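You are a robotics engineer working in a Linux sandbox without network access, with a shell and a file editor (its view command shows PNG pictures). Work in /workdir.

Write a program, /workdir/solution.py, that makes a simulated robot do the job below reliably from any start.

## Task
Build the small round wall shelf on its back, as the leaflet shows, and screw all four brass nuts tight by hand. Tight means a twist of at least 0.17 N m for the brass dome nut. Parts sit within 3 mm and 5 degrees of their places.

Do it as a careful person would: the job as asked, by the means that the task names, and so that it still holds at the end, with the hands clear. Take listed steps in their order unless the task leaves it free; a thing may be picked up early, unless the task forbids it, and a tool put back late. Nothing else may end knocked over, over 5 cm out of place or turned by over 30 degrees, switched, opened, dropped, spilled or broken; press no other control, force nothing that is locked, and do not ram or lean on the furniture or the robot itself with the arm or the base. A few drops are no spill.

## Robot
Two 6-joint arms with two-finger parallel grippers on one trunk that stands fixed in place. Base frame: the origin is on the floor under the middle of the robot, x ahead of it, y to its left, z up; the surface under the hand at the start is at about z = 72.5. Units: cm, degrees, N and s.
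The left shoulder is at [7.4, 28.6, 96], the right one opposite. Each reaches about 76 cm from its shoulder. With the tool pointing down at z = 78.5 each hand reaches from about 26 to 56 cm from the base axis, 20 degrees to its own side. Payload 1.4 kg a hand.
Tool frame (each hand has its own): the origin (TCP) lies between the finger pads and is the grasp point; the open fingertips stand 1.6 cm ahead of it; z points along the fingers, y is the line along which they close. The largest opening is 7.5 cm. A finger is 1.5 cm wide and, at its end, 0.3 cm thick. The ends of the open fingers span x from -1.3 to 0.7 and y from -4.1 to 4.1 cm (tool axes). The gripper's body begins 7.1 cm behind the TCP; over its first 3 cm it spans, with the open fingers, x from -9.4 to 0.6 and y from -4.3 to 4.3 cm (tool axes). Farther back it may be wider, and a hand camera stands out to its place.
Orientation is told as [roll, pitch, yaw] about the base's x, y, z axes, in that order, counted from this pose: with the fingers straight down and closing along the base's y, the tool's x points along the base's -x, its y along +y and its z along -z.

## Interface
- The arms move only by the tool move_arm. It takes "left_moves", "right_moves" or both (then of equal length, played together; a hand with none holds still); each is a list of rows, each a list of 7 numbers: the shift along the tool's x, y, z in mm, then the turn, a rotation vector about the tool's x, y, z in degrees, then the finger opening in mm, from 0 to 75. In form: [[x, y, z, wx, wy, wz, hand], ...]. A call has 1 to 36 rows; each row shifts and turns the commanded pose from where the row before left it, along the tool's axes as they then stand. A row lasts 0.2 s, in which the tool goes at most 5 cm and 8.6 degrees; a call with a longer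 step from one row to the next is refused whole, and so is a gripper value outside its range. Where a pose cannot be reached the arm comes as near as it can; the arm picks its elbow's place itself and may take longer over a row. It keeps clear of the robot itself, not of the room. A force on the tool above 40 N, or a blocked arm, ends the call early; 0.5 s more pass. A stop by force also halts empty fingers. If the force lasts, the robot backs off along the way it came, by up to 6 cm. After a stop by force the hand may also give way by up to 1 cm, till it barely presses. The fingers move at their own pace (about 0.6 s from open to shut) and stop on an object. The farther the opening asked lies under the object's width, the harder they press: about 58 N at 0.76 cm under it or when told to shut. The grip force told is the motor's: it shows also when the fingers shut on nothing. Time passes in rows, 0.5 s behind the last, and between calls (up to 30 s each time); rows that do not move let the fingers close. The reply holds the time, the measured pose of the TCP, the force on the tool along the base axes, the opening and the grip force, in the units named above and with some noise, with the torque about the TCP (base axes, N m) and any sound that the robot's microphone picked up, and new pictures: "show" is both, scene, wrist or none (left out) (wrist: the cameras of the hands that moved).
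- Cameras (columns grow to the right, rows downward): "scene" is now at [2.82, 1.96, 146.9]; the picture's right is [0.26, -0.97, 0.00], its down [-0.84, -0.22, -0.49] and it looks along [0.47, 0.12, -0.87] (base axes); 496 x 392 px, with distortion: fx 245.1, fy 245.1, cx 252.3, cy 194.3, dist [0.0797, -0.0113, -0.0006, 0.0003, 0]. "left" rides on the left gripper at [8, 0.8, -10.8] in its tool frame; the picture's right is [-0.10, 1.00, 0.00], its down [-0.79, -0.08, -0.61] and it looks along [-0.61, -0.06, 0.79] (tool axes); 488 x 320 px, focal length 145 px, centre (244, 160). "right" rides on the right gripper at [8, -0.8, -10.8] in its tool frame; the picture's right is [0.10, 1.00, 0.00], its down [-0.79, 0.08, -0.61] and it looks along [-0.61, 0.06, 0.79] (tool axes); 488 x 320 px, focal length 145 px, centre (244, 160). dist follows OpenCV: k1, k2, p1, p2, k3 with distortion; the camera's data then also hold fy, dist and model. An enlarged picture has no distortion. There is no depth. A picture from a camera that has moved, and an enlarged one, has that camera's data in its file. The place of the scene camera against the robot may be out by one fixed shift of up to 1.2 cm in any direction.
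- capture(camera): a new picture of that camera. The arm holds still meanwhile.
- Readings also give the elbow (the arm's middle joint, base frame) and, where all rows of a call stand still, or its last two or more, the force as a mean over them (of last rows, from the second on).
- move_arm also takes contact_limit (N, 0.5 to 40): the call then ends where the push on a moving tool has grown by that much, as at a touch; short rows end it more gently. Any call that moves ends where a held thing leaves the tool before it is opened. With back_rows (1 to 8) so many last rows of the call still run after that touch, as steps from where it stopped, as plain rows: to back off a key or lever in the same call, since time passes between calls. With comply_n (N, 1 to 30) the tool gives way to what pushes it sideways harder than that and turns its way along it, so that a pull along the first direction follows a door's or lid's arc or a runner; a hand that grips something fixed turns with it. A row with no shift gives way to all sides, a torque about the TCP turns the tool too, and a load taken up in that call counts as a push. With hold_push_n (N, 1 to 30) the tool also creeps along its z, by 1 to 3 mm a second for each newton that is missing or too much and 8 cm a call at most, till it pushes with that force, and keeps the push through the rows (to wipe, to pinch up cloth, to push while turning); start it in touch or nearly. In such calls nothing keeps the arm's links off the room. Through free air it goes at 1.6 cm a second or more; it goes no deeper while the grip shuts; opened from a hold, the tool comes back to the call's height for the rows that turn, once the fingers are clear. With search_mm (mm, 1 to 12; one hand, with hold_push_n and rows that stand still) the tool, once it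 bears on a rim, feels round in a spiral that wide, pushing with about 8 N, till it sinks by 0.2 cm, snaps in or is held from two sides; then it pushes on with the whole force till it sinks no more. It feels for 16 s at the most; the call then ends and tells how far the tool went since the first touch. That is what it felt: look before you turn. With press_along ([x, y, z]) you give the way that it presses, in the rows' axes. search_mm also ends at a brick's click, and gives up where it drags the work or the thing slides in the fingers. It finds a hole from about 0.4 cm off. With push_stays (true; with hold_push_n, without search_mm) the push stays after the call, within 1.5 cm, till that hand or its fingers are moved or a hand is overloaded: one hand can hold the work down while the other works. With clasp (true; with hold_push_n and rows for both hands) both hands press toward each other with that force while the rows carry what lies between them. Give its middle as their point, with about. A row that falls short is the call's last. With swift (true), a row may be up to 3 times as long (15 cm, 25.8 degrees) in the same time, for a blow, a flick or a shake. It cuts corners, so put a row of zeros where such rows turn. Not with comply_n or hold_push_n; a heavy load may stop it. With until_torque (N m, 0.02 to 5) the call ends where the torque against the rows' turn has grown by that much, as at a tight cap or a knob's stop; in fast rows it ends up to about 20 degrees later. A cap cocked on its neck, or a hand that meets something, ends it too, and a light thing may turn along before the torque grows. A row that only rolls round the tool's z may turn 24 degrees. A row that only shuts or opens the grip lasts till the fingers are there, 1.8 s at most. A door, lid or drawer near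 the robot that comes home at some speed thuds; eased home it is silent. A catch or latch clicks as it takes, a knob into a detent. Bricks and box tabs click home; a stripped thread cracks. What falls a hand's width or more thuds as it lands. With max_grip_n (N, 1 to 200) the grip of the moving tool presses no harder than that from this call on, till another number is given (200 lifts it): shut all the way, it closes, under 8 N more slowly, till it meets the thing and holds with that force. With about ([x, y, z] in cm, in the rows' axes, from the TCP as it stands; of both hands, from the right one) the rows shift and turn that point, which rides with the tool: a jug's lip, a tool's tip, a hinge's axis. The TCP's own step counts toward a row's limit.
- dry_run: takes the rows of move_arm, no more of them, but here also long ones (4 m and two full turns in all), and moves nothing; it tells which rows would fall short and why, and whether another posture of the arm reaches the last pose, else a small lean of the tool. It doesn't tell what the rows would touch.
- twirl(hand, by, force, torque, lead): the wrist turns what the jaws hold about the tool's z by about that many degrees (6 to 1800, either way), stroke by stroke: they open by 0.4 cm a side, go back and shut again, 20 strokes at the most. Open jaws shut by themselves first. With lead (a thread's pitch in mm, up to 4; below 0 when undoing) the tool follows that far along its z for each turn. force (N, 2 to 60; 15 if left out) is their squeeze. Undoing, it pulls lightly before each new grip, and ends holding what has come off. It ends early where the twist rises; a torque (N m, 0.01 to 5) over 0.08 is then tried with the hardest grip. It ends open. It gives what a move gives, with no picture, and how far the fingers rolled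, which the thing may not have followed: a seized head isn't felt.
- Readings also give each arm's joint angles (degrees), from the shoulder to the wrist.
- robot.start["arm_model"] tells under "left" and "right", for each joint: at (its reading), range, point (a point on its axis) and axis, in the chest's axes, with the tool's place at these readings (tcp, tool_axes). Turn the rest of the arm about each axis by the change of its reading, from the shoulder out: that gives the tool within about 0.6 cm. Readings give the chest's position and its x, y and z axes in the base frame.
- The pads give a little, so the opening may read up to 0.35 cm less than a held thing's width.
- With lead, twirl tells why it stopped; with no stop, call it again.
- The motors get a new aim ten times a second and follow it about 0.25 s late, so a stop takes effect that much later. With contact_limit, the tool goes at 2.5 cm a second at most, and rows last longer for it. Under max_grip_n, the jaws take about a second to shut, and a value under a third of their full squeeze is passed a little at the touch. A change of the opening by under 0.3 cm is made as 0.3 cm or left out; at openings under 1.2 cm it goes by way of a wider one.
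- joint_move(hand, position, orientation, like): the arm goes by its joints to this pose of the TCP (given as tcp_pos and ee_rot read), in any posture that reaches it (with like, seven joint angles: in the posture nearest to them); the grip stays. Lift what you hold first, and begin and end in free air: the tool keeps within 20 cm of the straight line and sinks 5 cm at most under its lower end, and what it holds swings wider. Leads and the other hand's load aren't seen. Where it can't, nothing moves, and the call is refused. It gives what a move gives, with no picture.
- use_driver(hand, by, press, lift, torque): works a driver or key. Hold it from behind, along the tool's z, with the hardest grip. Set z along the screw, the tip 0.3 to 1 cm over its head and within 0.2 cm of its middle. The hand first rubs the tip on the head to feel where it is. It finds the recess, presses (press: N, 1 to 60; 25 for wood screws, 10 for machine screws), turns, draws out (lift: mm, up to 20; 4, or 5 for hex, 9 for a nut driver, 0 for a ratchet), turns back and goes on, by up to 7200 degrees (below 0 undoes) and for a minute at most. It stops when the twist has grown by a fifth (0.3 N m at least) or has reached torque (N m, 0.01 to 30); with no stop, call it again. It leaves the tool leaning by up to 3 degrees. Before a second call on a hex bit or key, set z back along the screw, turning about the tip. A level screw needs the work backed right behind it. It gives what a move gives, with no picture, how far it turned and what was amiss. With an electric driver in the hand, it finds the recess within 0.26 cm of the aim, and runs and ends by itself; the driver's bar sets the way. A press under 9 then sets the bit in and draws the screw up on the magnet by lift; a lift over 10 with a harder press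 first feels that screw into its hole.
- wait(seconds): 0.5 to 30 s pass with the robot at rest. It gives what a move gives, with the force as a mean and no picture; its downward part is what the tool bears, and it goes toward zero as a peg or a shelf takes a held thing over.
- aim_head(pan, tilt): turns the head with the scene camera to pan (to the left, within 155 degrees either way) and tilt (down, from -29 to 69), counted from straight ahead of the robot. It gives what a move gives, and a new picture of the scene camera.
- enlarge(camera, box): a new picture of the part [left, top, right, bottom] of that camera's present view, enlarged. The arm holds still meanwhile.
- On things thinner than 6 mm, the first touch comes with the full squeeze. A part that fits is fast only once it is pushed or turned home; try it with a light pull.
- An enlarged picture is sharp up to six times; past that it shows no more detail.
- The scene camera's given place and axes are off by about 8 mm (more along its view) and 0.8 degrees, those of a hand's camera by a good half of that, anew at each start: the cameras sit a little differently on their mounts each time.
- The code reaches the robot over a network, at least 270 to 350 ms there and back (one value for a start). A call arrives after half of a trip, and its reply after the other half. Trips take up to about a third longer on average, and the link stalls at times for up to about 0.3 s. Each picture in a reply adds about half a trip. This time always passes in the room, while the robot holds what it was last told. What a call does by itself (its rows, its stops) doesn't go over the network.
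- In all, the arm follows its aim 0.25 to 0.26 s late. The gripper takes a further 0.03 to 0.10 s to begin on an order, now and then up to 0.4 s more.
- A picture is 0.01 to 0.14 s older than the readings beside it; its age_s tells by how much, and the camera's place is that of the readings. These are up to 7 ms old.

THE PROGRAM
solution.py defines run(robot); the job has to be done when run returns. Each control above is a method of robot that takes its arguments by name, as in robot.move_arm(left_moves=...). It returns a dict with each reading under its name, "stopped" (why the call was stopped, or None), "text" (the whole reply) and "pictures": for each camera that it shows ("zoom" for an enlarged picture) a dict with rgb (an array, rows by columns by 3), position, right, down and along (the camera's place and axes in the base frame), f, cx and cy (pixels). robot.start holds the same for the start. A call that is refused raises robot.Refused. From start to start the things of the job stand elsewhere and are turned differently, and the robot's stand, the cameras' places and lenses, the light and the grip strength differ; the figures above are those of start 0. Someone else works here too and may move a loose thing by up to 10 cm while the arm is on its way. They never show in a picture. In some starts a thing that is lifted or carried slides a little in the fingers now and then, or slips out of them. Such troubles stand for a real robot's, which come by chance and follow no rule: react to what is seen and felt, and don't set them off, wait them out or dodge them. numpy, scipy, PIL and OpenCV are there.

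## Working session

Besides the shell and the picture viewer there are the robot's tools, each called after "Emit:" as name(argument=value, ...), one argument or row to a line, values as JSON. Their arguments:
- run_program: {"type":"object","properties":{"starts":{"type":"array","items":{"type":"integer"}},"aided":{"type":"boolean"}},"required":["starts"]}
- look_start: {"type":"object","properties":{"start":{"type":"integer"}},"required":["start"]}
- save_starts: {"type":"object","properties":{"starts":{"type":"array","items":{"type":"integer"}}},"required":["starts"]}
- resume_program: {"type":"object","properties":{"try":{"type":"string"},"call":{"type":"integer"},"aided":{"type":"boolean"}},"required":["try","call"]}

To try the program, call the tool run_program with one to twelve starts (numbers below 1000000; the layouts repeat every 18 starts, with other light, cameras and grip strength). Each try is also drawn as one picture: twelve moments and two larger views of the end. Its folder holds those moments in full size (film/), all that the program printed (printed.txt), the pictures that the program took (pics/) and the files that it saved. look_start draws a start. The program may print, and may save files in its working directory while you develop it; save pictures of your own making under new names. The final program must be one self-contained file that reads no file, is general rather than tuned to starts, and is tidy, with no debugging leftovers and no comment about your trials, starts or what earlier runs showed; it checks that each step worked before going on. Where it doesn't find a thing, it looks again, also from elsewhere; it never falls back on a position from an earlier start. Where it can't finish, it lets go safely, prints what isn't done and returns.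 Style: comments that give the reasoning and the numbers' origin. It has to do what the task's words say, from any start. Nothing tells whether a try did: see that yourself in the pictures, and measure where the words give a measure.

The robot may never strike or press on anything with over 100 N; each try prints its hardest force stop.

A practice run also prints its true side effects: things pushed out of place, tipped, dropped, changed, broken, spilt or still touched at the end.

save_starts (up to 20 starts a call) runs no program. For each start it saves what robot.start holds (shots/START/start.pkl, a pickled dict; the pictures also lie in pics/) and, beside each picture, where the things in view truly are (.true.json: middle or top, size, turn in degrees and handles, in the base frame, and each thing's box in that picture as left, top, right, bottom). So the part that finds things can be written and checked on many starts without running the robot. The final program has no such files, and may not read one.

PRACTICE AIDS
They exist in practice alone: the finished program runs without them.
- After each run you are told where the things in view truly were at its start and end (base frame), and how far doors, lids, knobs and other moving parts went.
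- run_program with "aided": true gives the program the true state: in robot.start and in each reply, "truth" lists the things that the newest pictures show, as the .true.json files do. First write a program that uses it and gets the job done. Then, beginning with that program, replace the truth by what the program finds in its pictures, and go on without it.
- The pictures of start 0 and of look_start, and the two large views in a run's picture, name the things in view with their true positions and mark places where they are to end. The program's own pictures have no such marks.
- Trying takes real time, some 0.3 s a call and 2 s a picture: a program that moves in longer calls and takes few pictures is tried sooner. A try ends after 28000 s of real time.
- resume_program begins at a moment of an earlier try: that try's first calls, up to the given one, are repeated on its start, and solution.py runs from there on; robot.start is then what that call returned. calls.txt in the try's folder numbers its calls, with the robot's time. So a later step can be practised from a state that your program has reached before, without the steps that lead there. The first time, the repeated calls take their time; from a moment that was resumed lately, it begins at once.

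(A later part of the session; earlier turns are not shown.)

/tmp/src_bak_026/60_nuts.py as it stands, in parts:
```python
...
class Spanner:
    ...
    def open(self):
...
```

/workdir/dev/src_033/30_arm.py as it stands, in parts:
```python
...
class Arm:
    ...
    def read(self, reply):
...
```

```bash
cd /workdir; ls runs/033_start95 | grep -E "fit0609|fit0670|fit0597" ; grep -n "TROUBLE" runs/033_start95/notes.txt | head -3; n=$(grep -n "TROUBLE" runs/033_start95/notes.txt | head -1 | cut -d: -f1); sed -n "$((n-22)),$((n+3))p" runs/033_start95/notes.txt | cut -c1-250
```

```text
fit0597_202.jpg
fit0597_202.pkl
fit0609_203.jpg
fit0609_203.pkl
fit0609_204.jpg
fit0609_204.pkl
fit0609_205.jpg
fit0609_205.pkl
fit0670_232.jpg
fit0670_232.pkl
fit0670_233.jpg
fit0670_233.pkl
fit0670_234.jpg
fit0670_234.pkl
345:[318 525s 843] TROUBLE the near left spacer Trouble('the part or the back hoop is not where it was') 
681:[609 1158s 2328] TROUBLE the far right nut Trouble('the part or the back hoop is not where it was') 
704:[633 1217s 2452] TROUBLE the far right nut Trouble('the part or the back hoop is not where it was') 
[304 503s 788]    settle [-0.23  0.39 -0.52  0.74  0.32  0.29]
[305 505s 789]       step [ 0.    0.    0.88 -0.01  0.06  0.06] got [-0.   -0.04 -0.1  -0.05  0.03  0.02]
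[305 505s 789]    settle [-0.28  0.46 -0.63  0.89  0.43  0.26]
[306 506s 790]       step [ 0.    0.    1.06 -0.02  0.04  0.05] got [ 0.04 -0.09  0.73  0.01  0.09  0.1 ]
[306 506s 790]    settle [-0.08  0.17 -0.28  0.3   0.09  0.15]
[307 508s 792]       step [ 0.    0.    0.54 -0.22  0.07  0.04] got [ 0.07 -0.07  0.38 -0.34  0.09  0.13]
[307 508s 792]    settle [-0.02  0.16 -0.18  0.29  0.11  0.07]
[308 509s 797]       step [ 0.    0.    0.    0.56  0.34 -0.03] got [-0.03 -0.01 -0.02  0.09  0.01 -0.02]
[308 509s 797]    settle [-0.04  0.12 -0.19  0.23  0.1   0.05]
[309 511s 803]       step [ 0.    0.    0.34 -0.12  0.11  0.04] got [ 0.03 -0.02  0.1  -0.09  0.08  0.11]
[309 511s 803]    settle [-0.02  0.13 -0.17  0.22  0.11 -0.06]
[310 512s 808]       step [ 0.    0.    0.    0.49  0.25 -0.1 ] got [-0.    0.08 -0.29  0.54  0.21 -0.02]
[310 512s 808]    settle [-0.03  0.   -0.16 -0.15  0.1  -0.14]
[311 514s 812]       step [ 0.    0.    0.41 -0.47 -0.08 -0.01] got [-0.08  0.01 -0.02  0.06 -0.1   0.  ]
[311 514s 812]    settle [-0.07 -0.04 -0.16 -0.15 -0.   -0.19]
[312 516s 816] width 1.39
[313 516s 817] fit0313_099 0.2s 0.04/92 0.76/115 1.00/4 | [-0.03  0.06 -0.1   0.1   0.07  0.02] [-0.04 -0.   -0.03  0.   -0.01 -0.  ]
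[313 516s 817] in hand [ 0.57 -0.    1.75] height -0.08 tilt 0.1
[314 518s 821] travel left [ 20.8   -9.27 132.87  26.32  85.65  -3.58] room 2.6
[318 525s 840] fit0318_100 0.8s 0.93/1317 1.00/14 0.70/79 0.56/108 0.75/406 0.47/213 0.76/324 0.68/578 0.89/855 0.71/68 0.85/53 0.59/118 0.22/116 | [-0.02 -0.08  0.19 -0.17 -0.24 -0.12] [ 0.01  0.    0.01 -0.    0.07  0.  ] [ 0.01  0.02 -0.    0.   -
[318 525s 841] fit0318_101 0.9s 0.93/1317 1.00/14 0.68/79 0.56/108 0.75/406 0.48/213 0.76/324 0.69/576 0.89/855 0.74/68 0.87/53 0.56/118 0.19/132 | [-0.03 -0.08  0.19 -0.17 -0.25 -0.1 ] [ 0.12 -0.1  -0.13 -0.36 -0.99  0.2 ] [ 0.01  0.02 -0.    0.   -
[318 525s 843] fit0318_102 0.9s 0.93/1317 1.00/14 0.68/79 0.54/108 0.74/406 0.49/213 0.76/324 0.70/570 0.89/855 0.74/68 0.85/53 0.56/118 0.44/108 | [-0.03 -0.08  0.19 -0.17 -0.26 -0.1 ] [-0.14  0.03 -0.19 -0.15  1.95  0.09] [ 0.01  0.02 -0.    0.   -
[318 525s 843] TROUBLE the near left spacer Trouble('the part or the back hoop is not where it was') 
[318 525s 843] travel left [ 58.03  69.27  39.12  43.88  78.18 -16.01] room 3.4
[320 537s 860] fit0320_103 0.2s 0.17/116 0.91/23 0.15/60 | [ 0.02 -0.01  0.02 -0.05 -0.09 -0.04] [ 0.02  0.05  0.02  0.03  0.02 -0.02]
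[320 537s 861] fit0320_104 0.2s 0.23/116 0.91/23 0.71/56 | [ 0.01 -0.01  0.02 -0.1  -0.18 -0.13] [-0.24  0.01 -0.43  0.03  0.25 -0.02]
```

```bash
cd /workdir; cat src/20_vision.py
```

```text
# ---------------------------------------------------------------- seeing

class Frame:
    """A pose that pictures can improve, and the shape that sits there, if any.

    It rides on `parent`; `cov` is the covariance of its twist along the parent's axes.
    """

    def __init__(self, local, cov=None, parent=None, shape=None):
        self.local, self.cov, self.parent, self.shape = local, cov, parent, shape

    @property
    def T(self):
        return self.local if self.parent is None else self.parent.T @ self.local

    def solids(self):
        return [placed(solid, self.T) for solid in self.shape.solids]

    def rides_on(self, frame):
        return self is frame or (self.parent is not None and self.parent.rides_on(frame))

    def attach(self, parent, cov):
        """From now on it rides on another frame (or none), from where it is."""
        T = self.T
        self.local, self.cov, self.parent = T if parent is None else inverse(parent.T) @ T, cov, parent


class SmallPart(Frame):
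    """A spacer or a nut; `merit` tells how surely it was seen."""

    def __init__(self, kind, T, cov=None, merit=1.0):
        super().__init__(T, cov, shape=SMALL[kind][0])
        self.kind, self.merit, (self.radius, self.height) = kind, merit, SMALL[kind][1:]

    @property
    def centre(self):
        return apply(self.T, self.height / 2 * Z)

    def tilt(self, axis=None):
        """How many degrees its axis is from upright; a spacer is the same either way up."""
        up = (self.T[:3, 2] if axis is None else axis)[2]
        return np.arccos(np.clip(abs(up) if self.kind == "spacer" else up, -1, 1)) / DEG


def camera_pose(data):
    axes = np.array([data["right"], data["down"], data["along"]], float).T
    return pose(data["position"], Rotation.from_matrix(axes).as_matrix())


class Picture:
    """An undistorted picture; `blockers` are the robot's parts that hide things in it."""

    def __init__(self, data, camera, blockers=()):
        self.image = data["rgb"].astype(np.float32)
        self.size = np.array(self.image.shape[1::-1])
        self.f, self.centre = data["f"], np.array([data["cx"], data["cy"]]) - 0.5
        self.camera, self.blockers, self.only = camera, list(blockers), None

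    @property
    def T(self):
        return self.camera.T

    def project(self, points):
        p = apply(inverse(self.T), points)
        return self.f * p[..., :2] / np.maximum(p[..., 2:], 1e-3) + self.centre

    def slope(self, points):
        """How each point's pixel moves when the point does: 2 x 3 a point."""
        R = self.T[:3, :3]
        p = apply(inverse(self.T), points)
        return self.f / p[:, 2, None, None] * (R.T[:2] - (p[:, :2] / p[:, 2:])[:, :, None] * R[:, 2])

    def on_level(self, pixel, z):
        """The point at height z that shows at this pixel."""
        ray = self.T[:3, :3] @ np.r_[(np.asarray(pixel) - self.centre) / self.f, 1.0]
        return self.T[:3, 3] + ray * (z - self.T[2, 3]) / ray[2]

    def covers(self, points):
        pixels = self.project(points)
        return ((pixels > 0) & (pixels < self.size - 1)).all(-1)

    def hides(self, points, things):
        """Which points lie behind the robot or behind one of these things."""
        solids = self.blockers + [solid for thing in things for solid in thing.solids()]
        return hidden(self.T[:3, 3], points, solids, [thing.T for thing in things if thing.shape.ring])

    def sample(self, pixels, image=None):
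        pixels = np.asarray(pixels, np.float32)
        return cv2.remap(self.image if image is None else image, pixels[..., 0], pixels[..., 1],
                         cv2.INTER_LINEAR, borderMode=cv2.BORDER_REPLICATE)

    def edge_field(self, blur):
        """Edge strength by direction (as a doubled angle), less its wider mean so that grain counts little."""
        smooth = cv2.GaussianBlur(self.image, (0, 0), 0.8)
        gx, gy = cv2.Sobel(smooth, -1, 1, 0) / 8, cv2.Sobel(smooth, -1, 0, 1) / 8
        xx, xy, yy = (gx * gx).mean(2), (gx * gy).mean(2), (gy * gy).mean(2)
        strength = np.sqrt(xx + yy) + 1e-3
        field = np.dstack([xx - yy, 2 * xy]) / (strength * (strength + 8))[..., None]
        return cv2.GaussianBlur(field, (0, 0), blur) - 0.6 * cv2.GaussianBlur(field, (0, 0), 3 * blur + 2)

    def nearest_edges(self, pixels, normals, reach):
        """For each point, how far along its normal the likeliest edge lies, and how strong it is."""
        steps = np.arange(-reach - 3, reach + 3.01, 0.5)
        line = pixels[:, None] + steps[:, None] * normals[:, None]
        beside = normals[:, None, ::-1] * [1, -1]
        profile = sum(self.sample(line + k * beside) for k in (-1, 0, 1)) / 3
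        taps = np.arange(-5, 6) * 0.5
        kernel = taps * np.exp(-taps ** 2)
        slope = cv2.filter2D(profile, -1, (kernel / (kernel @ taps))[None].astype(np.float32))
        strength, steps = np.sqrt((slope[:, 5:-5] ** 2).mean(2)), steps[6:-6]
        left, middle, right = strength[:, :-2], strength[:, 1:-1], strength[:, 2:]
        peaks = (middle >= left) & (middle > right) & (middle > 2.5)
        merit = peaks * np.sqrt(middle) * np.exp(-2 * (steps / reach) ** 2)
        best = np.arange(len(pixels)), merit.argmax(1)
        a, b, c = left[best], middle[best], right[best]
        return steps[best[1]] + 0.25 * (a - c) / np.minimum(a - 2 * b + c, -1e-6), b * peaks[best]


def hidden(eye, points, solids, rings):
    """Which points a solid or a hoop's ring hides from the eye."""
    rays, out = points - eye, np.zeros(len(points), bool)
    for A, b in solids:
        speed = rays @ A.T
        with np.errstate(divide="ignore", invalid="ignore"):
            meets = (b - A @ eye) / speed
        out |= np.where(speed < 0, meets, 0).max(1).clip(0) < np.where(speed >= 0, meets, 1).min(1).clip(max=1)
    for T in rings:
        start, rays = apply(inverse(T), eye), (points - eye) @ T[:3, :3]
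        for z in (0.1, HOOP_THICK - 0.1):
            share = (z - start[2]) / np.where(abs(rays[:, 2]) < 1e-6, 1e-6, rays[:, 2])
            radius = np.linalg.norm(start[:2] + share[:, None] * rays[:, :2], axis=1)
            out |= (share > 0) & (share < 0.998) & (radius > RING_INNER + 0.02) & (radius < RING_OUTER - 0.02)
    return out


class Outline:
    """The edge points of one body that one picture should show."""

    def __init__(self, picture, body, others):
        self.picture, self.body = picture, body
        eye = apply(inverse(body.T), picture.T[:3, 3])
        edges = body.shape.edges_from(eye)
        points = apply(body.T, edges[:, 0])
        depth = apply(inverse(picture.T), points)[:, 2].clip(1e-3)
        pixels = picture.project(points)
        view = unit(eye - edges[:, 0])
        facing = np.einsum("nfk,nk->nf", unit(edges[:, 2:]), view)
        widths = np.einsum("nfk,nk->nf", edges[:, 2:], view) * (picture.f / depth)[:, None]
        # Edges under 4 px apart run together; points closer than 3 px tell nothing new.
        weight = np.where(widths > 0.7, widths / 4, 1).min(1).clip(0.15, 1) ** 2 * (widths.max(1) / 3).clip(0, 1)
        spaced = np.arange(len(edges)) * 0.618 % 1 < SAMPLE * picture.f / depth / 3
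        keep = np.flatnonzero(spaced & (facing.max(1) > 0.1) & (depth > 2)
                              & (pixels > 4).all(1) & (pixels < picture.size - 5).all(1))
        keep = keep[~picture.hides(points[keep], others)]
        self.edges, self.weight = edges[keep], weight[keep]

    def place(self):
        """The points in the base frame, their pixels and the edge's normal in the picture."""
        points = apply(self.body.T, self.edges[:, 0])
        along = np.einsum("nij,nj->ni", self.picture.slope(points), self.edges[:, 1] @ self.body.T[:3, :3].T)
        return points, self.picture.project(points), unit(along)[:, ::-1] * [1, -1]

    def jacobian(self, points, free):
        """How the pixels move with the twists of the free frames."""
        slope = self.picture.slope(points)
        J = np.zeros((len(points), 2, 6 * len(free)))
        for k, frame in enumerate(free):
            sign = self.body.rides_on(frame) - self.picture.camera.rides_on(frame)
            if sign:
                axes = sign * (np.eye(3) if frame.parent is None else frame.parent.T[:3, :3])
                lever = (points - frame.T[:3, 3])[:, None]
                J[:, :, 6 * k:6 * k + 6] = np.concatenate([slope @ axes, np.cross(lever, slope) @ axes], 2)
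        return J


def outlines(pictures, bodies, others=()):
    found = [Outline(picture, body, [*bodies, *others]) for picture in pictures for body in bodies
             if picture.only in (None, body)]
    return [outline for outline in found if len(outline.edges) > 2]


def sound(cov):
    """A covariance with the rounding errors of many updates taken out."""
    values, vectors = np.linalg.eigh((cov + cov.T) / 2)
    return vectors * values.clip(1e-10, 100) @ vectors.T


def joint_covariance(frames):
    cov = np.zeros((6 * len(frames),) * 2)
    for k, frame in enumerate(frames):
        cov[6 * k:6 * k + 6, 6 * k:6 * k + 6] = sound(frame.cov)
    return cov


def coarse_fit(pictures, bodies, free, others):
    """Draws poses from the frames' uncertainty and closes in on those that lie best on edges."""
    seen = outlines(pictures, bodies, others)
    if not seen:
        return
    stride = 1 + sum(len(o.edges) for o in seen) // 600
    views = []
    for picture in pictures:
        parts = []
        for outline in (o for o in seen if o.picture is picture):
            points, pixels, n = (a[::stride] for a in outline.place())
            direction = np.stack([n[:, 0] ** 2 - n[:, 1] ** 2, 2 * n[:, 0] * n[:, 1]], 1)
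            parts.append((pixels, outline.jacobian(points, free), direction))
        if parts:
            views.append((picture, *map(np.concatenate, zip(*parts))))
    random = np.random.default_rng(0)
    mean, cov = np.zeros(6 * len(free)), joint_covariance(free)
    prior = np.linalg.inv(cov)
    for _ in range(9):
        twists = mean + random.standard_normal((900, len(mean))) @ np.linalg.cholesky(cov).T
        score, widest = 0, 0
        for picture, pixels, J, direction in views:
            moves = (twists @ J.reshape(-1, len(mean)).T).reshape(len(twists), -1, 2)
            scatter = moves.std(0).mean()
            widest = max(widest, scatter)
            field = picture.edge_field(np.clip(scatter / 4, 1.0, 5.0))
            score = score + np.einsum("cnk,nk->c", picture.sample(pixels + moves, field), direction)
        score -= 0.01 * np.ptp(score) * np.einsum("ci,ij,cj->c", twists, prior, twists) / 2
        best = twists[np.argsort(-score)[:30]]
        mean, cov = best[:10].mean(0), 0.7 * np.cov(best.T) + 0.12 * cov
        if widest < 1.5:
            break
    for k, frame in enumerate(free):
        frame.local = twisted(frame.local, mean[6 * k:6 * k + 6])


def fit(pictures, bodies, free, others=(), coarse=True):
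    """Moves the free frames till the bodies' edges lie on the pictures' edges.

    `others` only hide things. Returns for each body the share of its edge points
    that found an edge within a pixel, and how many points there were.
    """
    starts, prior = [frame.local for frame in free], np.linalg.inv(joint_covariance(free))
    if coarse and free:
        coarse_fit(pictures, bodies, free, others)
    information, seen = prior, []
    for number, reach in enumerate((5, 3.5, 2.5, 2, 2) if free else (2,)):
        if number in (0, 2):
            seen = outlines(pictures, bodies, others)
        for outline in seen:
            _, pixels, normals = outline.place()
            offset, outline.strength = outline.picture.nearest_edges(pixels, normals, reach)
            outline.found = pixels + offset[:, None] * normals
        for _ in range(3 if free else 0):
            information = prior.copy()
            pull = prior @ np.concatenate([twist_between(f.local, T) for f, T in zip(free, starts)])
            for outline in seen:
                points, pixels, normals = outline.place()
                J = np.einsum("ni,nij->nj", normals, outline.jacobian(points, free))
                miss = ((outline.found - pixels) * normals).sum(1)
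                # Neighbouring points err alike, so each counts as if it were 1.4 px uncertain.
                weight = 0.5 * outline.weight * (outline.strength / 15).clip(0, 1)
                weight /= 1 + (miss / (0.25 * reach)) ** 2
                information += J.T @ (J * weight[:, None])
                pull += J.T @ (miss * weight)
            step = np.linalg.solve(information, pull)
            for k, frame in enumerate(free):
                frame.local = twisted(frame.local, step[6 * k:6 * k + 6])
    cov = np.linalg.inv(information)
    for k, frame in enumerate(free):
        frame.cov = cov[6 * k:6 * k + 6, 6 * k:6 * k + 6]
    hits = {body: [] for body in bodies}
    for outline in seen:
        _, pixels, normals = outline.place()
        miss = ((outline.found - pixels) * normals).sum(1)
        hits[outline.body].extend((abs(miss) < 1) & (outline.strength > 3.5))
    return {body: (np.mean(hit) if hit else 0.0, len(hit)) for body, hit in hits.items()}


def support(result, bodies):
    """The share of the edge points of these bodies that a fit found."""
    return sum(result[b][0] * result[b][1] for b in bodies) / max(sum(result[b][1] for b in bodies), 1)


def search_level(picture, shape, z, centre, half, yaws, count=1):
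    """The best poses of a shape standing at height z within `half` (x, y) of a centre."""
    field = picture.edge_field(max(1.0, 0.4 * picture.f / np.linalg.norm(picture.T[:3, 3] - np.r_[centre, z])))
    grid = np.stack(np.meshgrid(np.arange(-half[0], half[0], 0.7), np.arange(-half[1], half[1], 0.7), [0]), -1)
    grid, found = grid.reshape(-1, 3), []
    for yaw in yaws:
        body = Frame(upright(np.r_[centre, z], yaw), shape=shape)
        outline = Outline(picture, body, [body])
        if len(outline.edges) < 10:
            continue
        points, _, n = (a[::1 + len(outline.edges) // 130] for a in outline.place())
        direction = np.stack([n[:, 0] ** 2 - n[:, 1] ** 2, 2 * n[:, 0] * n[:, 1]], 1)
        pixels = picture.project(points + grid[:, None])
        inside = ((pixels > 0) & (pixels < picture.size - 1)).all(2)
        score = (np.einsum("cnk,nk->cn", picture.sample(pixels, field), direction) * inside).mean(1)
        found += [(score[k], shifted(body.T, grid[k])) for k in np.argsort(-score)[:60]]
    best = []
    for _, T in sorted(found, key=lambda item: -item[0]):
        if all(np.linalg.norm(T[:3, 3] - other[:3, 3]) > 4 for other in best):
            best.append(T)
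    return best[:count]


def colour_spots(picture, board, things):
    """White and brass-coloured patches of a small part's size on and round the board.

    The picture is laid flat as if seen from above; the grey board gives the white balance.
    Returns (merit, kind, point), best first.
    """
    cell, (half_x, half_y) = 0.15, np.add(BOARD_HALF, 12)
    grid = np.stack(np.meshgrid(np.arange(-half_x, half_x, cell), np.arange(-half_y, half_y, cell), [0.8]), -1)[:, :, 0]
    points = apply(board, grid)
    inside = picture.covers(points) & (unit(picture.T[:3, 3] - points)[..., 2] > 0.4)
    on_board = inside & (abs(grid[..., :2]) < BOARD_HALF).all(2)
    if not on_board.any():
        return []
    top = picture.sample(picture.project(points).clip(-1, 1000))
    plain = top[on_board & (np.ptp(top, axis=2) < 0.3 * top.max(2))]
    if len(plain) > 100:
        top *= np.median(plain.mean(1, keepdims=True) / plain.clip(1), 0)
    light = top.min(2)
    ground = cv2.medianBlur(light.clip(0, 255).astype(np.uint8), 41)
    red, green, blue = np.moveaxis(top, 2, 0)
    warmth = (red - blue) / (red + blue + 10)
    masks = {"spacer": (light > np.minimum(1.35 * ground + 15, 0.5 * ground + 115)) & (abs(warmth) < 0.1),
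             "nut": (warmth > 0.15) & (green < red) & (green > 0.35 * red + 0.65 * blue)}
    offsets = np.hypot(*np.mgrid[-20:21, -20:21]) * cell
    rays = np.exp(1j * np.arange(16) * np.pi / 8)[:, None] * np.arange(1, 2.6, 0.1) / cell
    spots = []
    for kind, mask in masks.items():
        mask &= inside
        mask[mask] = ~(picture.hides(points[mask], things) | picture.hides(points[mask] - 0.7 * Z, things))
        radius, mask = SMALL[kind][1], mask.astype(np.float32)
        disc, rim = offsets < radius, abs(offsets - radius - 1.1) < 0.35
        merit = cv2.filter2D(mask, -1, disc / disc.sum() - 1.5 * rim / rim.sum())
        signal = light if kind == "spacer" else mask
        middle = cv2.filter2D(signal, -1, disc / disc.sum())
        for _ in range(12):
            best = np.unravel_index(merit.argmax(), merit.shape)
            if merit[best] < 0.45:
                break
            # A part stands out on all sides; glare beside a shadow, or a stripe, does not.
            around = picture.sample(np.dstack([best[1] + radius * rays.real, best[0] + radius * rays.imag]), signal)
            if around.min(1).max() < 0.85 * middle[best]:
                spots.append((merit[best], kind, points[best]))
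            cv2.circle(merit, best[::-1], int(1.7 * radius / cell), 0, -1)
    # A nut's highlights are white too.
    nuts = [point for _, kind, point in spots if kind == "nut"]
    spots = [spot for spot in spots if spot[1] == "nut" or all(np.linalg.norm(spot[2] - nut) > 1.4 for nut in nuts)]
    return sorted(spots, key=lambda spot: -spot[0])


def view_box(data, T, points, margin):
    """The box of a camera's plain picture that holds these points with a margin (cm) round them."""
    p = apply(inverse(T), points)
    p[:, 2] = p[:, 2].clip(2)
    flat = p[:, :2] / p[:, 2:]
    k = data.get("dist", (0, 0))
    radius = (flat ** 2).sum(1, keepdims=True).clip(max=3)
    pixels = data["f"] * flat * (1 + k[0] * radius + k[1] * radius ** 2) + [data["cx"], data["cy"]]
    size = np.array(data["rgb"].shape[1::-1], float)
    pad = margin * data["f"] / p[:, 2:]
    low, high = (pixels - pad).min(0).clip(0, size), (pixels + pad).max(0).clip(0, size)
    half = size / 2 * np.clip(((high - low) / size).max(), 1 / 6, 1)    # sharp up to six times
    middle = np.clip((low + high) / 2, half, size - half)
    return [int(round(v)) for v in (*(middle - half), *(middle + half))]
```

View /workdir/runs/033_start95/fit0670_232.jpg

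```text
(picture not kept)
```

View /workdir/runs/033_start95/fit0318_100.jpg

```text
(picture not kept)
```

```bash
cd /workdir; cat src/70_run.py; cat dev/lib.py; cat dev/harness.py
```

```text
# ---------------------------------------------------------------- the job

ATTEMPTS = 6    # for each step; after a failed one the hands are cleared and everything is looked for again


class Job(Fitter):

    def __init__(self, robot):
        super().__init__(robot)
        self.mishaps = Trouble, robot.Refused, ValueError   # the last comes from a fit to a useless picture
        self.done = 0  #D
        self.tried = set()      # the rods to which a spacer has been carried
        self.nuts = {}          # the nut that has been carried to each rod
        self.unchecked = []     # the rods whose nuts are to be tried again

    def prepare(self):
        """Parks the arms, finds how their cameras sit, and finds the big parts."""
        for arm in self.arms:
            arm.follow(arm.ramp(arm.q, PARKED, 4.0))
            arm.jump(PARKED)
            if not any(self.calibrate_camera(arm) for _ in range(3)):
                raise Trouble(f"the {arm.side} camera does not show its fingers")
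        for pan in HEAD_PANS:
            try:
                return self.survey(pan)
            except self.mishaps as trouble:
                print(f"the first look round: {trouble}")
        raise Trouble("the parts were not found")

    def start_nut(self, rod):
        """Fetches a nut and gets its thread to take; returns the hand on it."""
        arm, stances = self.stances_at_rod("nut", rod, NUT_SEAT)
        lean = self.fetch_for(arm, "nut", stances)
        self.nuts[rod], attempts = arm.held, iter(range(14))
        while True:     # till the attempts run out, which raises Trouble
            spanner = Spanner(self, arm, arm.held, rod, THREAD_START, lean, stances[lean][2])
            seat = self.round_seat(arm, rod, THREAD_START, spanner.first, lean)
            self.bring_over(arm, seat)
            self.start_on_rods(arm, shifted(seat, self.rod_offset(arm, rod)), "nut", attempts)
            if spanner.start_thread():
                return spanner

    def return_to(self, rod):
        """A hand above the nut that is on a rod."""
        nut = self.nuts[rod]
        arm, stances = self.stances_at_rod("nut", rod, NUT_SEAT)
        lean = min(stances, key=lambda lean: stances[lean][0])
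        spanner = Spanner(self, arm, nut, rod, max(NUT_SEAT, nut.local[2, 3]), lean, stances[lean][2])
        spanner.come_over()
        return spanner

    def fit_nut(self, rod):
        if rod in self.nuts:    # an attempt that was broken off may have left one there
            self.things = [thing for thing in self.things if thing is not self.nuts[rod]]
            self.nuts[rod] = self.shows_at("nut", rod, np.linspace(NUT_SEAT, THREAD_START, 3))
        spanner = self.start_nut(rod) if self.nuts.get(rod) is None else self.return_to(rod)
        spanner.screw_down()
        self.note_turned(rod)

    def note_turned(self, rod):
        """Turning one nut may let the stack under the others settle, so they are to be tried again."""
        self.unchecked = [other for other in reversed(self.nuts) if other != rod]

    def check_nuts(self):
        """Goes round the nuts till each has stood the full twist since any of them last gave."""
        for _ in range(3 * len(RODS)):
            rod = self.unchecked[0]
            spanner = self.return_to(rod)
            if not spanner.tighten():
                spanner.screw_down()
            note('CHECKED', rod, spanner.turned)  #D
            self.unchecked.remove(rod)
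            if spanner.turned > SLACK:
                self.note_turned(rod)
            if not self.unchecked:
                return
        raise Trouble("they keep giving")

    def steps(self):
        """The leaflet's steps. Far rods come first, as the hand leans over the near ones."""
        names = {rod: f"{('far', 'near')[rod[0]]} {'left' if rod[1] > 0 else 'right'}" for rod in RODS}
        rods = sorted(RODS, key=lambda rod: rod[1])
        return [*((f"the check of the {arm.side} arm", self.calibrate_arm, arm) for arm in self.arms),
                ("the long plank", self.fit_plank, 0), ("the short plank", self.fit_plank, 1),
                *((f"the {names[rod]} spacer", self.fit_spacer, rod) for rod in rods),
                ("the front hoop", self.fit_front_hoop),
                *((f"the {names[rod]} nut", self.fit_nut, rod) for rod in rods),
                ("the last check of the nuts", self.check_nuts)]

    def clear_hands(self):
        """Empties the hands and parks them."""
        for arm in self.arms:
            if arm.held is not None:
                self.put_back(arm)
            if arm.opening == 0:
                arm.let_go(max(4.0, arm.width + 1.5))
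            self.park(arm)

    def put_back(self, arm):
        """Sets a held part down where it was taken from; a big one that is on the rods stays there."""
        part, (place, posture) = arm.held, arm.taken_from
        if part in self.seats and self.on_rods(part, self.seats[part]):
            return arm.let_go(4.0)
        try:
            self.travel(arm, arm.rise(posture, arm.lowest(posture) + 4.5)[-1])
            self.look(arm, [self.photo(arm, outline_points(part), 4)], [part])
            # A big part may have slid in the fingers; of a round one, the pictures lose the turn.
            home = place @ inverse(part.local) if part in self.seats else arm.predict(posture)
            arm.settle(shifted(home, 4 * Z), (0.2, 0.2, 0.5, 1, 1, 1), part.local[:3, 3])
            arm.follow(arm.line(home, 0.7), free=False)
        except Dropped:
            pass
        arm.let_go(max(4.0, arm.width + 1.5))

    def attempt(self, name, action, *arguments):
        """Does a step, beginning anew where it goes wrong; returns whether it was done."""
        for attempt in range(ATTEMPTS):
            try:
                if attempt:
                    self.clear_hands()
                    self.find_again()
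                action(*arguments)
                return True
            except self.mishaps as trouble:
                print(f"{name}: {trouble}")
                note('TROUBLE', name, repr(trouble), _tb.format_exc() if isinstance(trouble, ValueError) else '')  #D
        return False

    def build(self):
        """Does the steps in their order; returns the names of those left undone."""
        steps = self.steps()
        steps = steps[self.done:getattr(self, 'stop', 99)]  #D
        while steps and self.attempt(*steps[0]):
            self.done += 1; checkpoint(self, steps[0][0])  #D
            steps.pop(0)
        return [name for name, *_ in steps]


def run(robot):
    job = Job(robot)
    try:
        job.prepare()
    except job.mishaps as trouble:
        print(f"Nothing is built: {trouble}")
        return
    checkpoint(job, 'survey')  #D
    left = job.build()
    if not job.attempt("clearing the hands", job.clear_hands):
        left.append("clearing the hands")
    print("Not done: " + ", ".join(left) if left else "The shelf is built and its four nuts are tight.")
import glob,sys,os
exec(''.join(open(f).read() for f in sorted(glob.glob('/workdir/src/*.py')))+open('/workdir/dev/harness.py').read())
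_SAVE=False
def note(*a): print(*a)
def load(f):
    o=_loads(open(f,'rb').read())
    if isinstance(o,Picture): _thaw(o)
    elif 'fit' in os.path.basename(f): [_thaw(p) for p in o[0]]
    return o
class Refused(Exception): pass


# ======== DEV HARNESS
import pickle as _pk, time as _time, io as _io, os as _os, traceback as _tb, base64 as _b64, zlib as _zl
np.set_printoptions(precision=2, suppress=True, linewidth=200)
class _P(_pk.Pickler):
    def persistent_id(s, o):
        if isinstance(o, _Robot): return 'robot'
        if isinstance(o, type) and globals().get(o.__name__) is o and o.__module__ == Frame.__module__: return 'class:' + o.__name__
    def reducer_override(s, o):
        if type(o).__module__ == Frame.__module__ and not isinstance(o, type) and hasattr(o, '__dict__') and not callable(o):
            d = dict(o.__dict__)
            if isinstance(o, Picture): d['image'] = cv2.imencode('.png', o.image.astype(np.uint8))[1]
            return object.__new__, (type(o),), d
        return NotImplemented
class _U(_pk.Unpickler):
    robot = None
    def persistent_load(s, k): return s.robot if k == 'robot' else globals()[k[6:]]
def _dumps(o):
    b = _io.BytesIO(); _P(b, 4).dump(o); return b.getvalue()
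def _loads(b, robot=None):
    u = _U(_io.BytesIO(b)); u.robot = robot; return u.load()
def _thaw(p):
    if p.image.ndim < 3: p.image = cv2.imdecode(p.image, 1).astype(np.float32)
    return p
def _overlay(pictures, bodies, others, before=None):
    ims = []
    for p in pictures:
        im = cv2.resize(p.image.astype(np.uint8)[..., ::-1], None, fx=2, fy=2, interpolation=cv2.INTER_CUBIC)
        for o in outlines([p], bodies, others):
            _, px, n = o.place(); off, st = p.nearest_edges(px, n, 2)
            for u, d, s in zip(px, off, st):
                cv2.circle(im, (int(round((u[0] * 2 + .5) * 4)), int(round((u[1] * 2 + .5) * 4))), 4, (0, 255, 0) if abs(d) < 1 and s > 3.5 else (0, 0, 255), -1, cv2.LINE_AA, 2)
        ims.append(np.pad(im, ((0, 784 - im.shape[0]), (0, 0), (0, 0))))
    return np.hstack(ims)
class _Robot:
    def __init__(s, r, calls=0):
        s.r = r; s.start = r.start; s.Refused = r.Refused; s.calls = calls; s.t = r.start.get('t', 0); s.truth = r.start.get('truth'); s.log = open('calls.log', 'a'); s.last = r.start
    def __getattr__(s, k):
        f = getattr(s.r, k)
        def g(**a):
            if _time.time() - _T0 > _CAP: raise RuntimeError('dev time cap')
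            s.calls += 1; r = f(**a); s.t = r.get('t', s.t)
            if 't' in r: s.last = r
            if r.get('truth'): s.truth = r['truth']
            s.log.write('#%d %s %s\n%s\n' % (s.calls, k, {x: (len(v) if 'moves' in x else v) for x, v in a.items()}, r['text'])); s.log.flush()
            return r
        return g
_T0 = _time.time(); _R = None; _nfit = [0]; _fit = fit; _SAVE = True
def note(*a):
    with open('notes.txt', 'a') as f: print('[%d %.0fs %.0f]' % (_R.calls, _R.t, _time.time() - _T0) if _R else '', *a, file=f)
def fit(pictures, bodies, free, others=(), coarse=True):
    if not _SAVE: return _fit(pictures, bodies, free, others, coarse)
    _nfit[0] += 1; name = 'fit%04d_%03d' % (_R.calls if _R else 0, _nfit[0])
    open(name + '.pkl', 'wb').write(_dumps((pictures, bodies, free, list(others), coarse)))
    before = [f.local for f in free]; t = _time.process_time()
    r = _fit(pictures, bodies, free, others, coarse)
    note(name, '%.1fs' % (_time.process_time() - t), ' '.join('%.2f/%d' % r[b] for b in bodies if r[b][1]), '|', *[twist_between(b, f.local) / [1, 1, 1, DEG, DEG, DEG] for b, f in zip(before, free)][:3])
    cv2.imwrite(name + '.jpg', _overlay(pictures, bodies, others), [1, 85])
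    return r
_photo = Cell.photo
def _photo2(self, *a, **k):
    p = _photo(self, *a, **k); open('pic%04d.pkl' % _R.calls, 'wb').write(_dumps(p)); return p
Cell.photo = _photo2
def dlog(a, path, way, cmd, free):
    if _R: _pk.dump((a.side, path[0], path[-1], way, cmd, a.q, a.load_torque(a.q), a.load, free, path[max(0, len(path) - 5)]), open('follow.pkl', 'ab'))
def checkpoint(job, name):
    open('ck%04d.pkl' % _R.calls, 'wb').write(_dumps((job, _R.calls))); note('CHECKPOINT', name)
def truth(word):
    t = _R.truth or []
    return [(x['centre'], x['yaw'], x['tilt']) for x in (t['things'] if isinstance(t, dict) else t) if word in x['name']]
def nut_truth(sp):
    p = sp.nut_at(0)[:3, 3]; t = sorted(truth('nut'), key=lambda x: np.linalg.norm(np.array(x[0]) - p)) if _R else []
    return 'TRUE yaw %s z %s tilt %s hoop %s' % (t[0][1], t[0][0][2], t[0][2], [x[1] for x in truth('hoop')]) if t else ''
_CK = None; _run = run; _CAP = 9000
def run(robot):
    global _R
    _R = _Robot(robot); job = None
    if _CK:
        def dist(c): return sum(abs(a.q - np.array(robot.start[a.side + '_joint angles'])[a.JOINTS]).sum() for a in c[0].arms)
        job, _R.calls = min((_loads(open(f, 'rb').read(), _R) for f in _CK), key=dist); note('RESUMED %.2f' % dist((job, 0)))
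        if 'upgrade' in globals(): upgrade(job)
    try: dev_run(_R, job)
    except Exception: print(_tb.format_exc()); note(_tb.format_exc())
```

```bash
cd /workdir; cat > dev/shares.py <<'E'
import sys,glob,re,numpy as np,collections
S=collections.defaultdict(list)
for d in sorted(glob.glob('runs/03[123]_start*')):
    try: L=open(d+'/notes.txt').read().splitlines()
    except: continue
    # step of each line
    steps=[None]*len(L); cur=None
    for i in range(len(L)-1,-1,-1):
        m=re.search(r'CHECKPOINT (.*)',L[i])
        if m: cur=m.group(1)
        steps[i]=cur or 'nut'
    for i,l in enumerate(L[:-1]):
        if '] fit' not in l: continue
        sh=[(float(a),int(b)) for a,b in re.findall(r'(\d\.\d\d)/(\d+)',l.split('|')[0])]
        if len(sh)<4: continue
        nxt=L[i+1].split('] ',1)[1].split()[0] if '] ' in L[i+1] else ''
        k='nut' if 'nut' in steps[i] else 'spacer' if 'spacer' in steps[i] else 'plank' if 'plank' in steps[i] else 'hoop' if 'hoop' in steps[i] else 'other'
        if nxt.startswith('fit'): nxt='refit'
        tot=sum(a*b for a,b in sh[:-1])/max(1,sum(b for a,b in sh[:-1]))
        S[k,nxt].append((sh[-1][0],tot,d[5:],l.split()[3]))
for k,v in sorted(S.items()):
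    if len(v)<8: continue
    a=np.array([x[0] for x in v]); t=np.array([x[1] for x in v])
    print(k,len(v),'last',np.percentile(a,[0,1,5,25,50]).round(2),'all',np.percentile(t,[0,1,5,50]).round(2),[ (x[2],x[3]) for x in sorted(v)[:2]])
E
python3 dev/shares.py
```

```text
('hoop', 'GAUGE') 365 last [0.   0.29 0.4  0.69 0.88] all [0.72 0.75 0.81 0.88] [('031_start66', 'fit0437_143'), ('031_start57', 'fit0470_180')]
('hoop', 'grip') 65 last [0.   0.12 0.41 0.79 0.88] all [0.84 0.84 0.85 0.91] [('031_start65', 'fit0341_111'), ('031_start64', 'fit0351_110')]
('hoop', 'refit') 568 last [0.   0.25 0.38 0.67 0.88] all [0.63 0.72 0.75 0.87] [('033_start96', 'fit0484_170'), ('031_start57', 'fit0470_179')]
('hoop', 'settle') 189 last [0.19 0.37 0.59 0.8  0.9 ] all [0.66 0.68 0.78 0.89] [('031_start64', 'fit0354_111'), ('031_start64', 'fit0357_112')]
('nut', 'AGAIN') 58 last [0.23 0.26 0.45 0.85 0.9 ] all [0.8  0.81 0.84 0.91] [('031_start62', 'fit0642_206'), ('031_start67', 'fit0670_192')]
('nut', 'DIP') 280 last [0.56 0.64 0.7  0.78 0.83] all [0.61 0.68 0.73 0.83] [('032_start78', 'fit0509_207'), ('031_start58', 'fit0660_212')]
('nut', 'NUT') 2343 last [0.5  0.58 0.63 0.71 0.77] all [0.65 0.7  0.73 0.81] [('032_start78', 'fit1592_368'), ('033_start97', 'fit1292_294')]
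('nut', 'TROUBLE') 14 last [0.15 0.16 0.2  0.37 0.48] all [0.72 0.72 0.72 0.76] [('031_start62', 'fit0640_205'), ('031_start67', 'fit0668_191')]
('nut', 'TUG') 91 last [0.63 0.66 0.7  0.76 0.82] all [0.68 0.72 0.74 0.79] [('032_start89', 'fit1049_329'), ('033_start106', 'fit0736_200')]
('nut', 'loose') 2362 last [0.   0.21 0.33 0.67 0.84] all [0.56 0.6  0.64 0.81] [('031_start67', 'fit1023_291'), ('031_start67', 'fit1089_323')]
('nut', 'refit') 288 last [0.14 0.17 0.32 0.78 0.86] all [0.34 0.36 0.67 0.8 ] [('031_start67', 'fit0764_227'), ('031_start62', 'fit0643_207')]
('nut', 'settle') 373 last [0.59 0.69 0.76 0.83 0.87] all [0.59 0.7  0.73 0.82] [('032_start78', 'fit0491_204'), ('032_start78', 'fit0487_203')]
('nut', 'stances') 17 last [0.76 0.77 0.79 0.82 0.84] all [0.84 0.84 0.84 0.93] [('032_start84', 'fit1031_254'), ('031_start71', 'fit2855_2356')]
('other', 'CHECKPOINT') 108 last [0.48 0.58 0.65 0.81 0.88] all [0.73 0.75 0.78 0.88] [('031_start69', 'fit0021_016'), ('031_start65', 'fit0021_015')]
('other', 'refit') 72 last [0.05 0.06 0.07 0.09 0.43] all [0.79 0.79 0.8  0.84] [('033_start99', 'fit0016_006'), ('031_start66', 'fit0015_004')]
('other', 'travel') 72 last [0.44 0.53 0.58 0.68 0.82] all [0.68 0.7  0.73 0.84] [('032_start76', 'fit0024_016'), ('031_start58', 'fit0019_014')]
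('plank', 'DIP') 122 last [0.64 0.64 0.64 0.83 0.93] all [0.82 0.83 0.83 0.88] [('033_start90', 'fit0206_069'), ('033_start90', 'fit0278_090')]
('plank', 'LEFT') 70 last [0.72 0.75 0.78 0.89 0.92] all [0.72 0.74 0.77 0.85] [('032_start84', 'fit0137_051'), ('032_start76', 'fit0091_033')]
('plank', 'SLIDE') 407 last [0.56 0.73 0.79 0.88 0.92] all [0.74 0.76 0.8  0.88] [('033_start90', 'fit0114_044'), ('031_start67', 'fit0139_050')]
('plank', 'grip') 143 last [0.83 0.85 0.89 0.92 0.95] all [0.72 0.73 0.76 0.86] [('033_start101', 'fit0120_042'), ('033_start105', 'fit0029_017')]
('plank', 'refit') 81 last [0.23 0.27 0.41 0.92 0.95] all [0.73 0.74 0.76 0.83] [('033_start90', 'fit0120_046'), ('032_start76', 'fit0135_047')]
('plank', 'settle') 431 last [0.62 0.63 0.65 0.9  0.94] all [0.73 0.75 0.78 0.87] [('033_start90', 'fit0141_052'), ('033_start90', 'fit0180_061')]
('spacer', 'DIP') 462 last [0.7  0.77 0.83 0.91 0.95] all [0.57 0.67 0.69 0.85] [('031_start67', 'fit0319_114'), ('031_start57', 'fit0256_081')]
('spacer', 'LEFT') 137 last [0.81 0.82 0.86 0.91 0.93] all [0.64 0.67 0.71 0.82] [('031_start67', 'fit0256_079'), ('032_start78', 'fit0327_114')]
('spacer', 'SLIDE') 189 last [0.66 0.72 0.82 0.9  0.93] all [0.63 0.68 0.71 0.82] [('032_start78', 'fit0318_112'), ('032_start78', 'fit0224_081')]
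('spacer', 'in') 11 last [0.72 0.74 0.82 0.94 0.96] all [0.59 0.59 0.62 0.74] [('033_start104', 'fit0330_108'), ('033_start96', 'fit0327_104')]
('spacer', 'loose') 48 last [0.   0.07 0.4  0.86 0.93] all [0.71 0.72 0.78 0.86] [('032_start87', 'fit0320_097'), ('032_start76', 'fit0214_071')]
('spacer', 'refit') 8 last [0.19 0.19 0.2  0.28 0.4 ] all [0.76 0.76 0.76 0.79] [('033_start95', 'fit0318_101'), ('033_start95', 'fit0318_100')]
('spacer', 'settle') 433 last [0.76 0.79 0.86 0.91 0.95] all [0.6  0.65 0.69 0.84] [('033_start95', 'fit0377_122'), ('031_start67', 'fit0310_111')]
```

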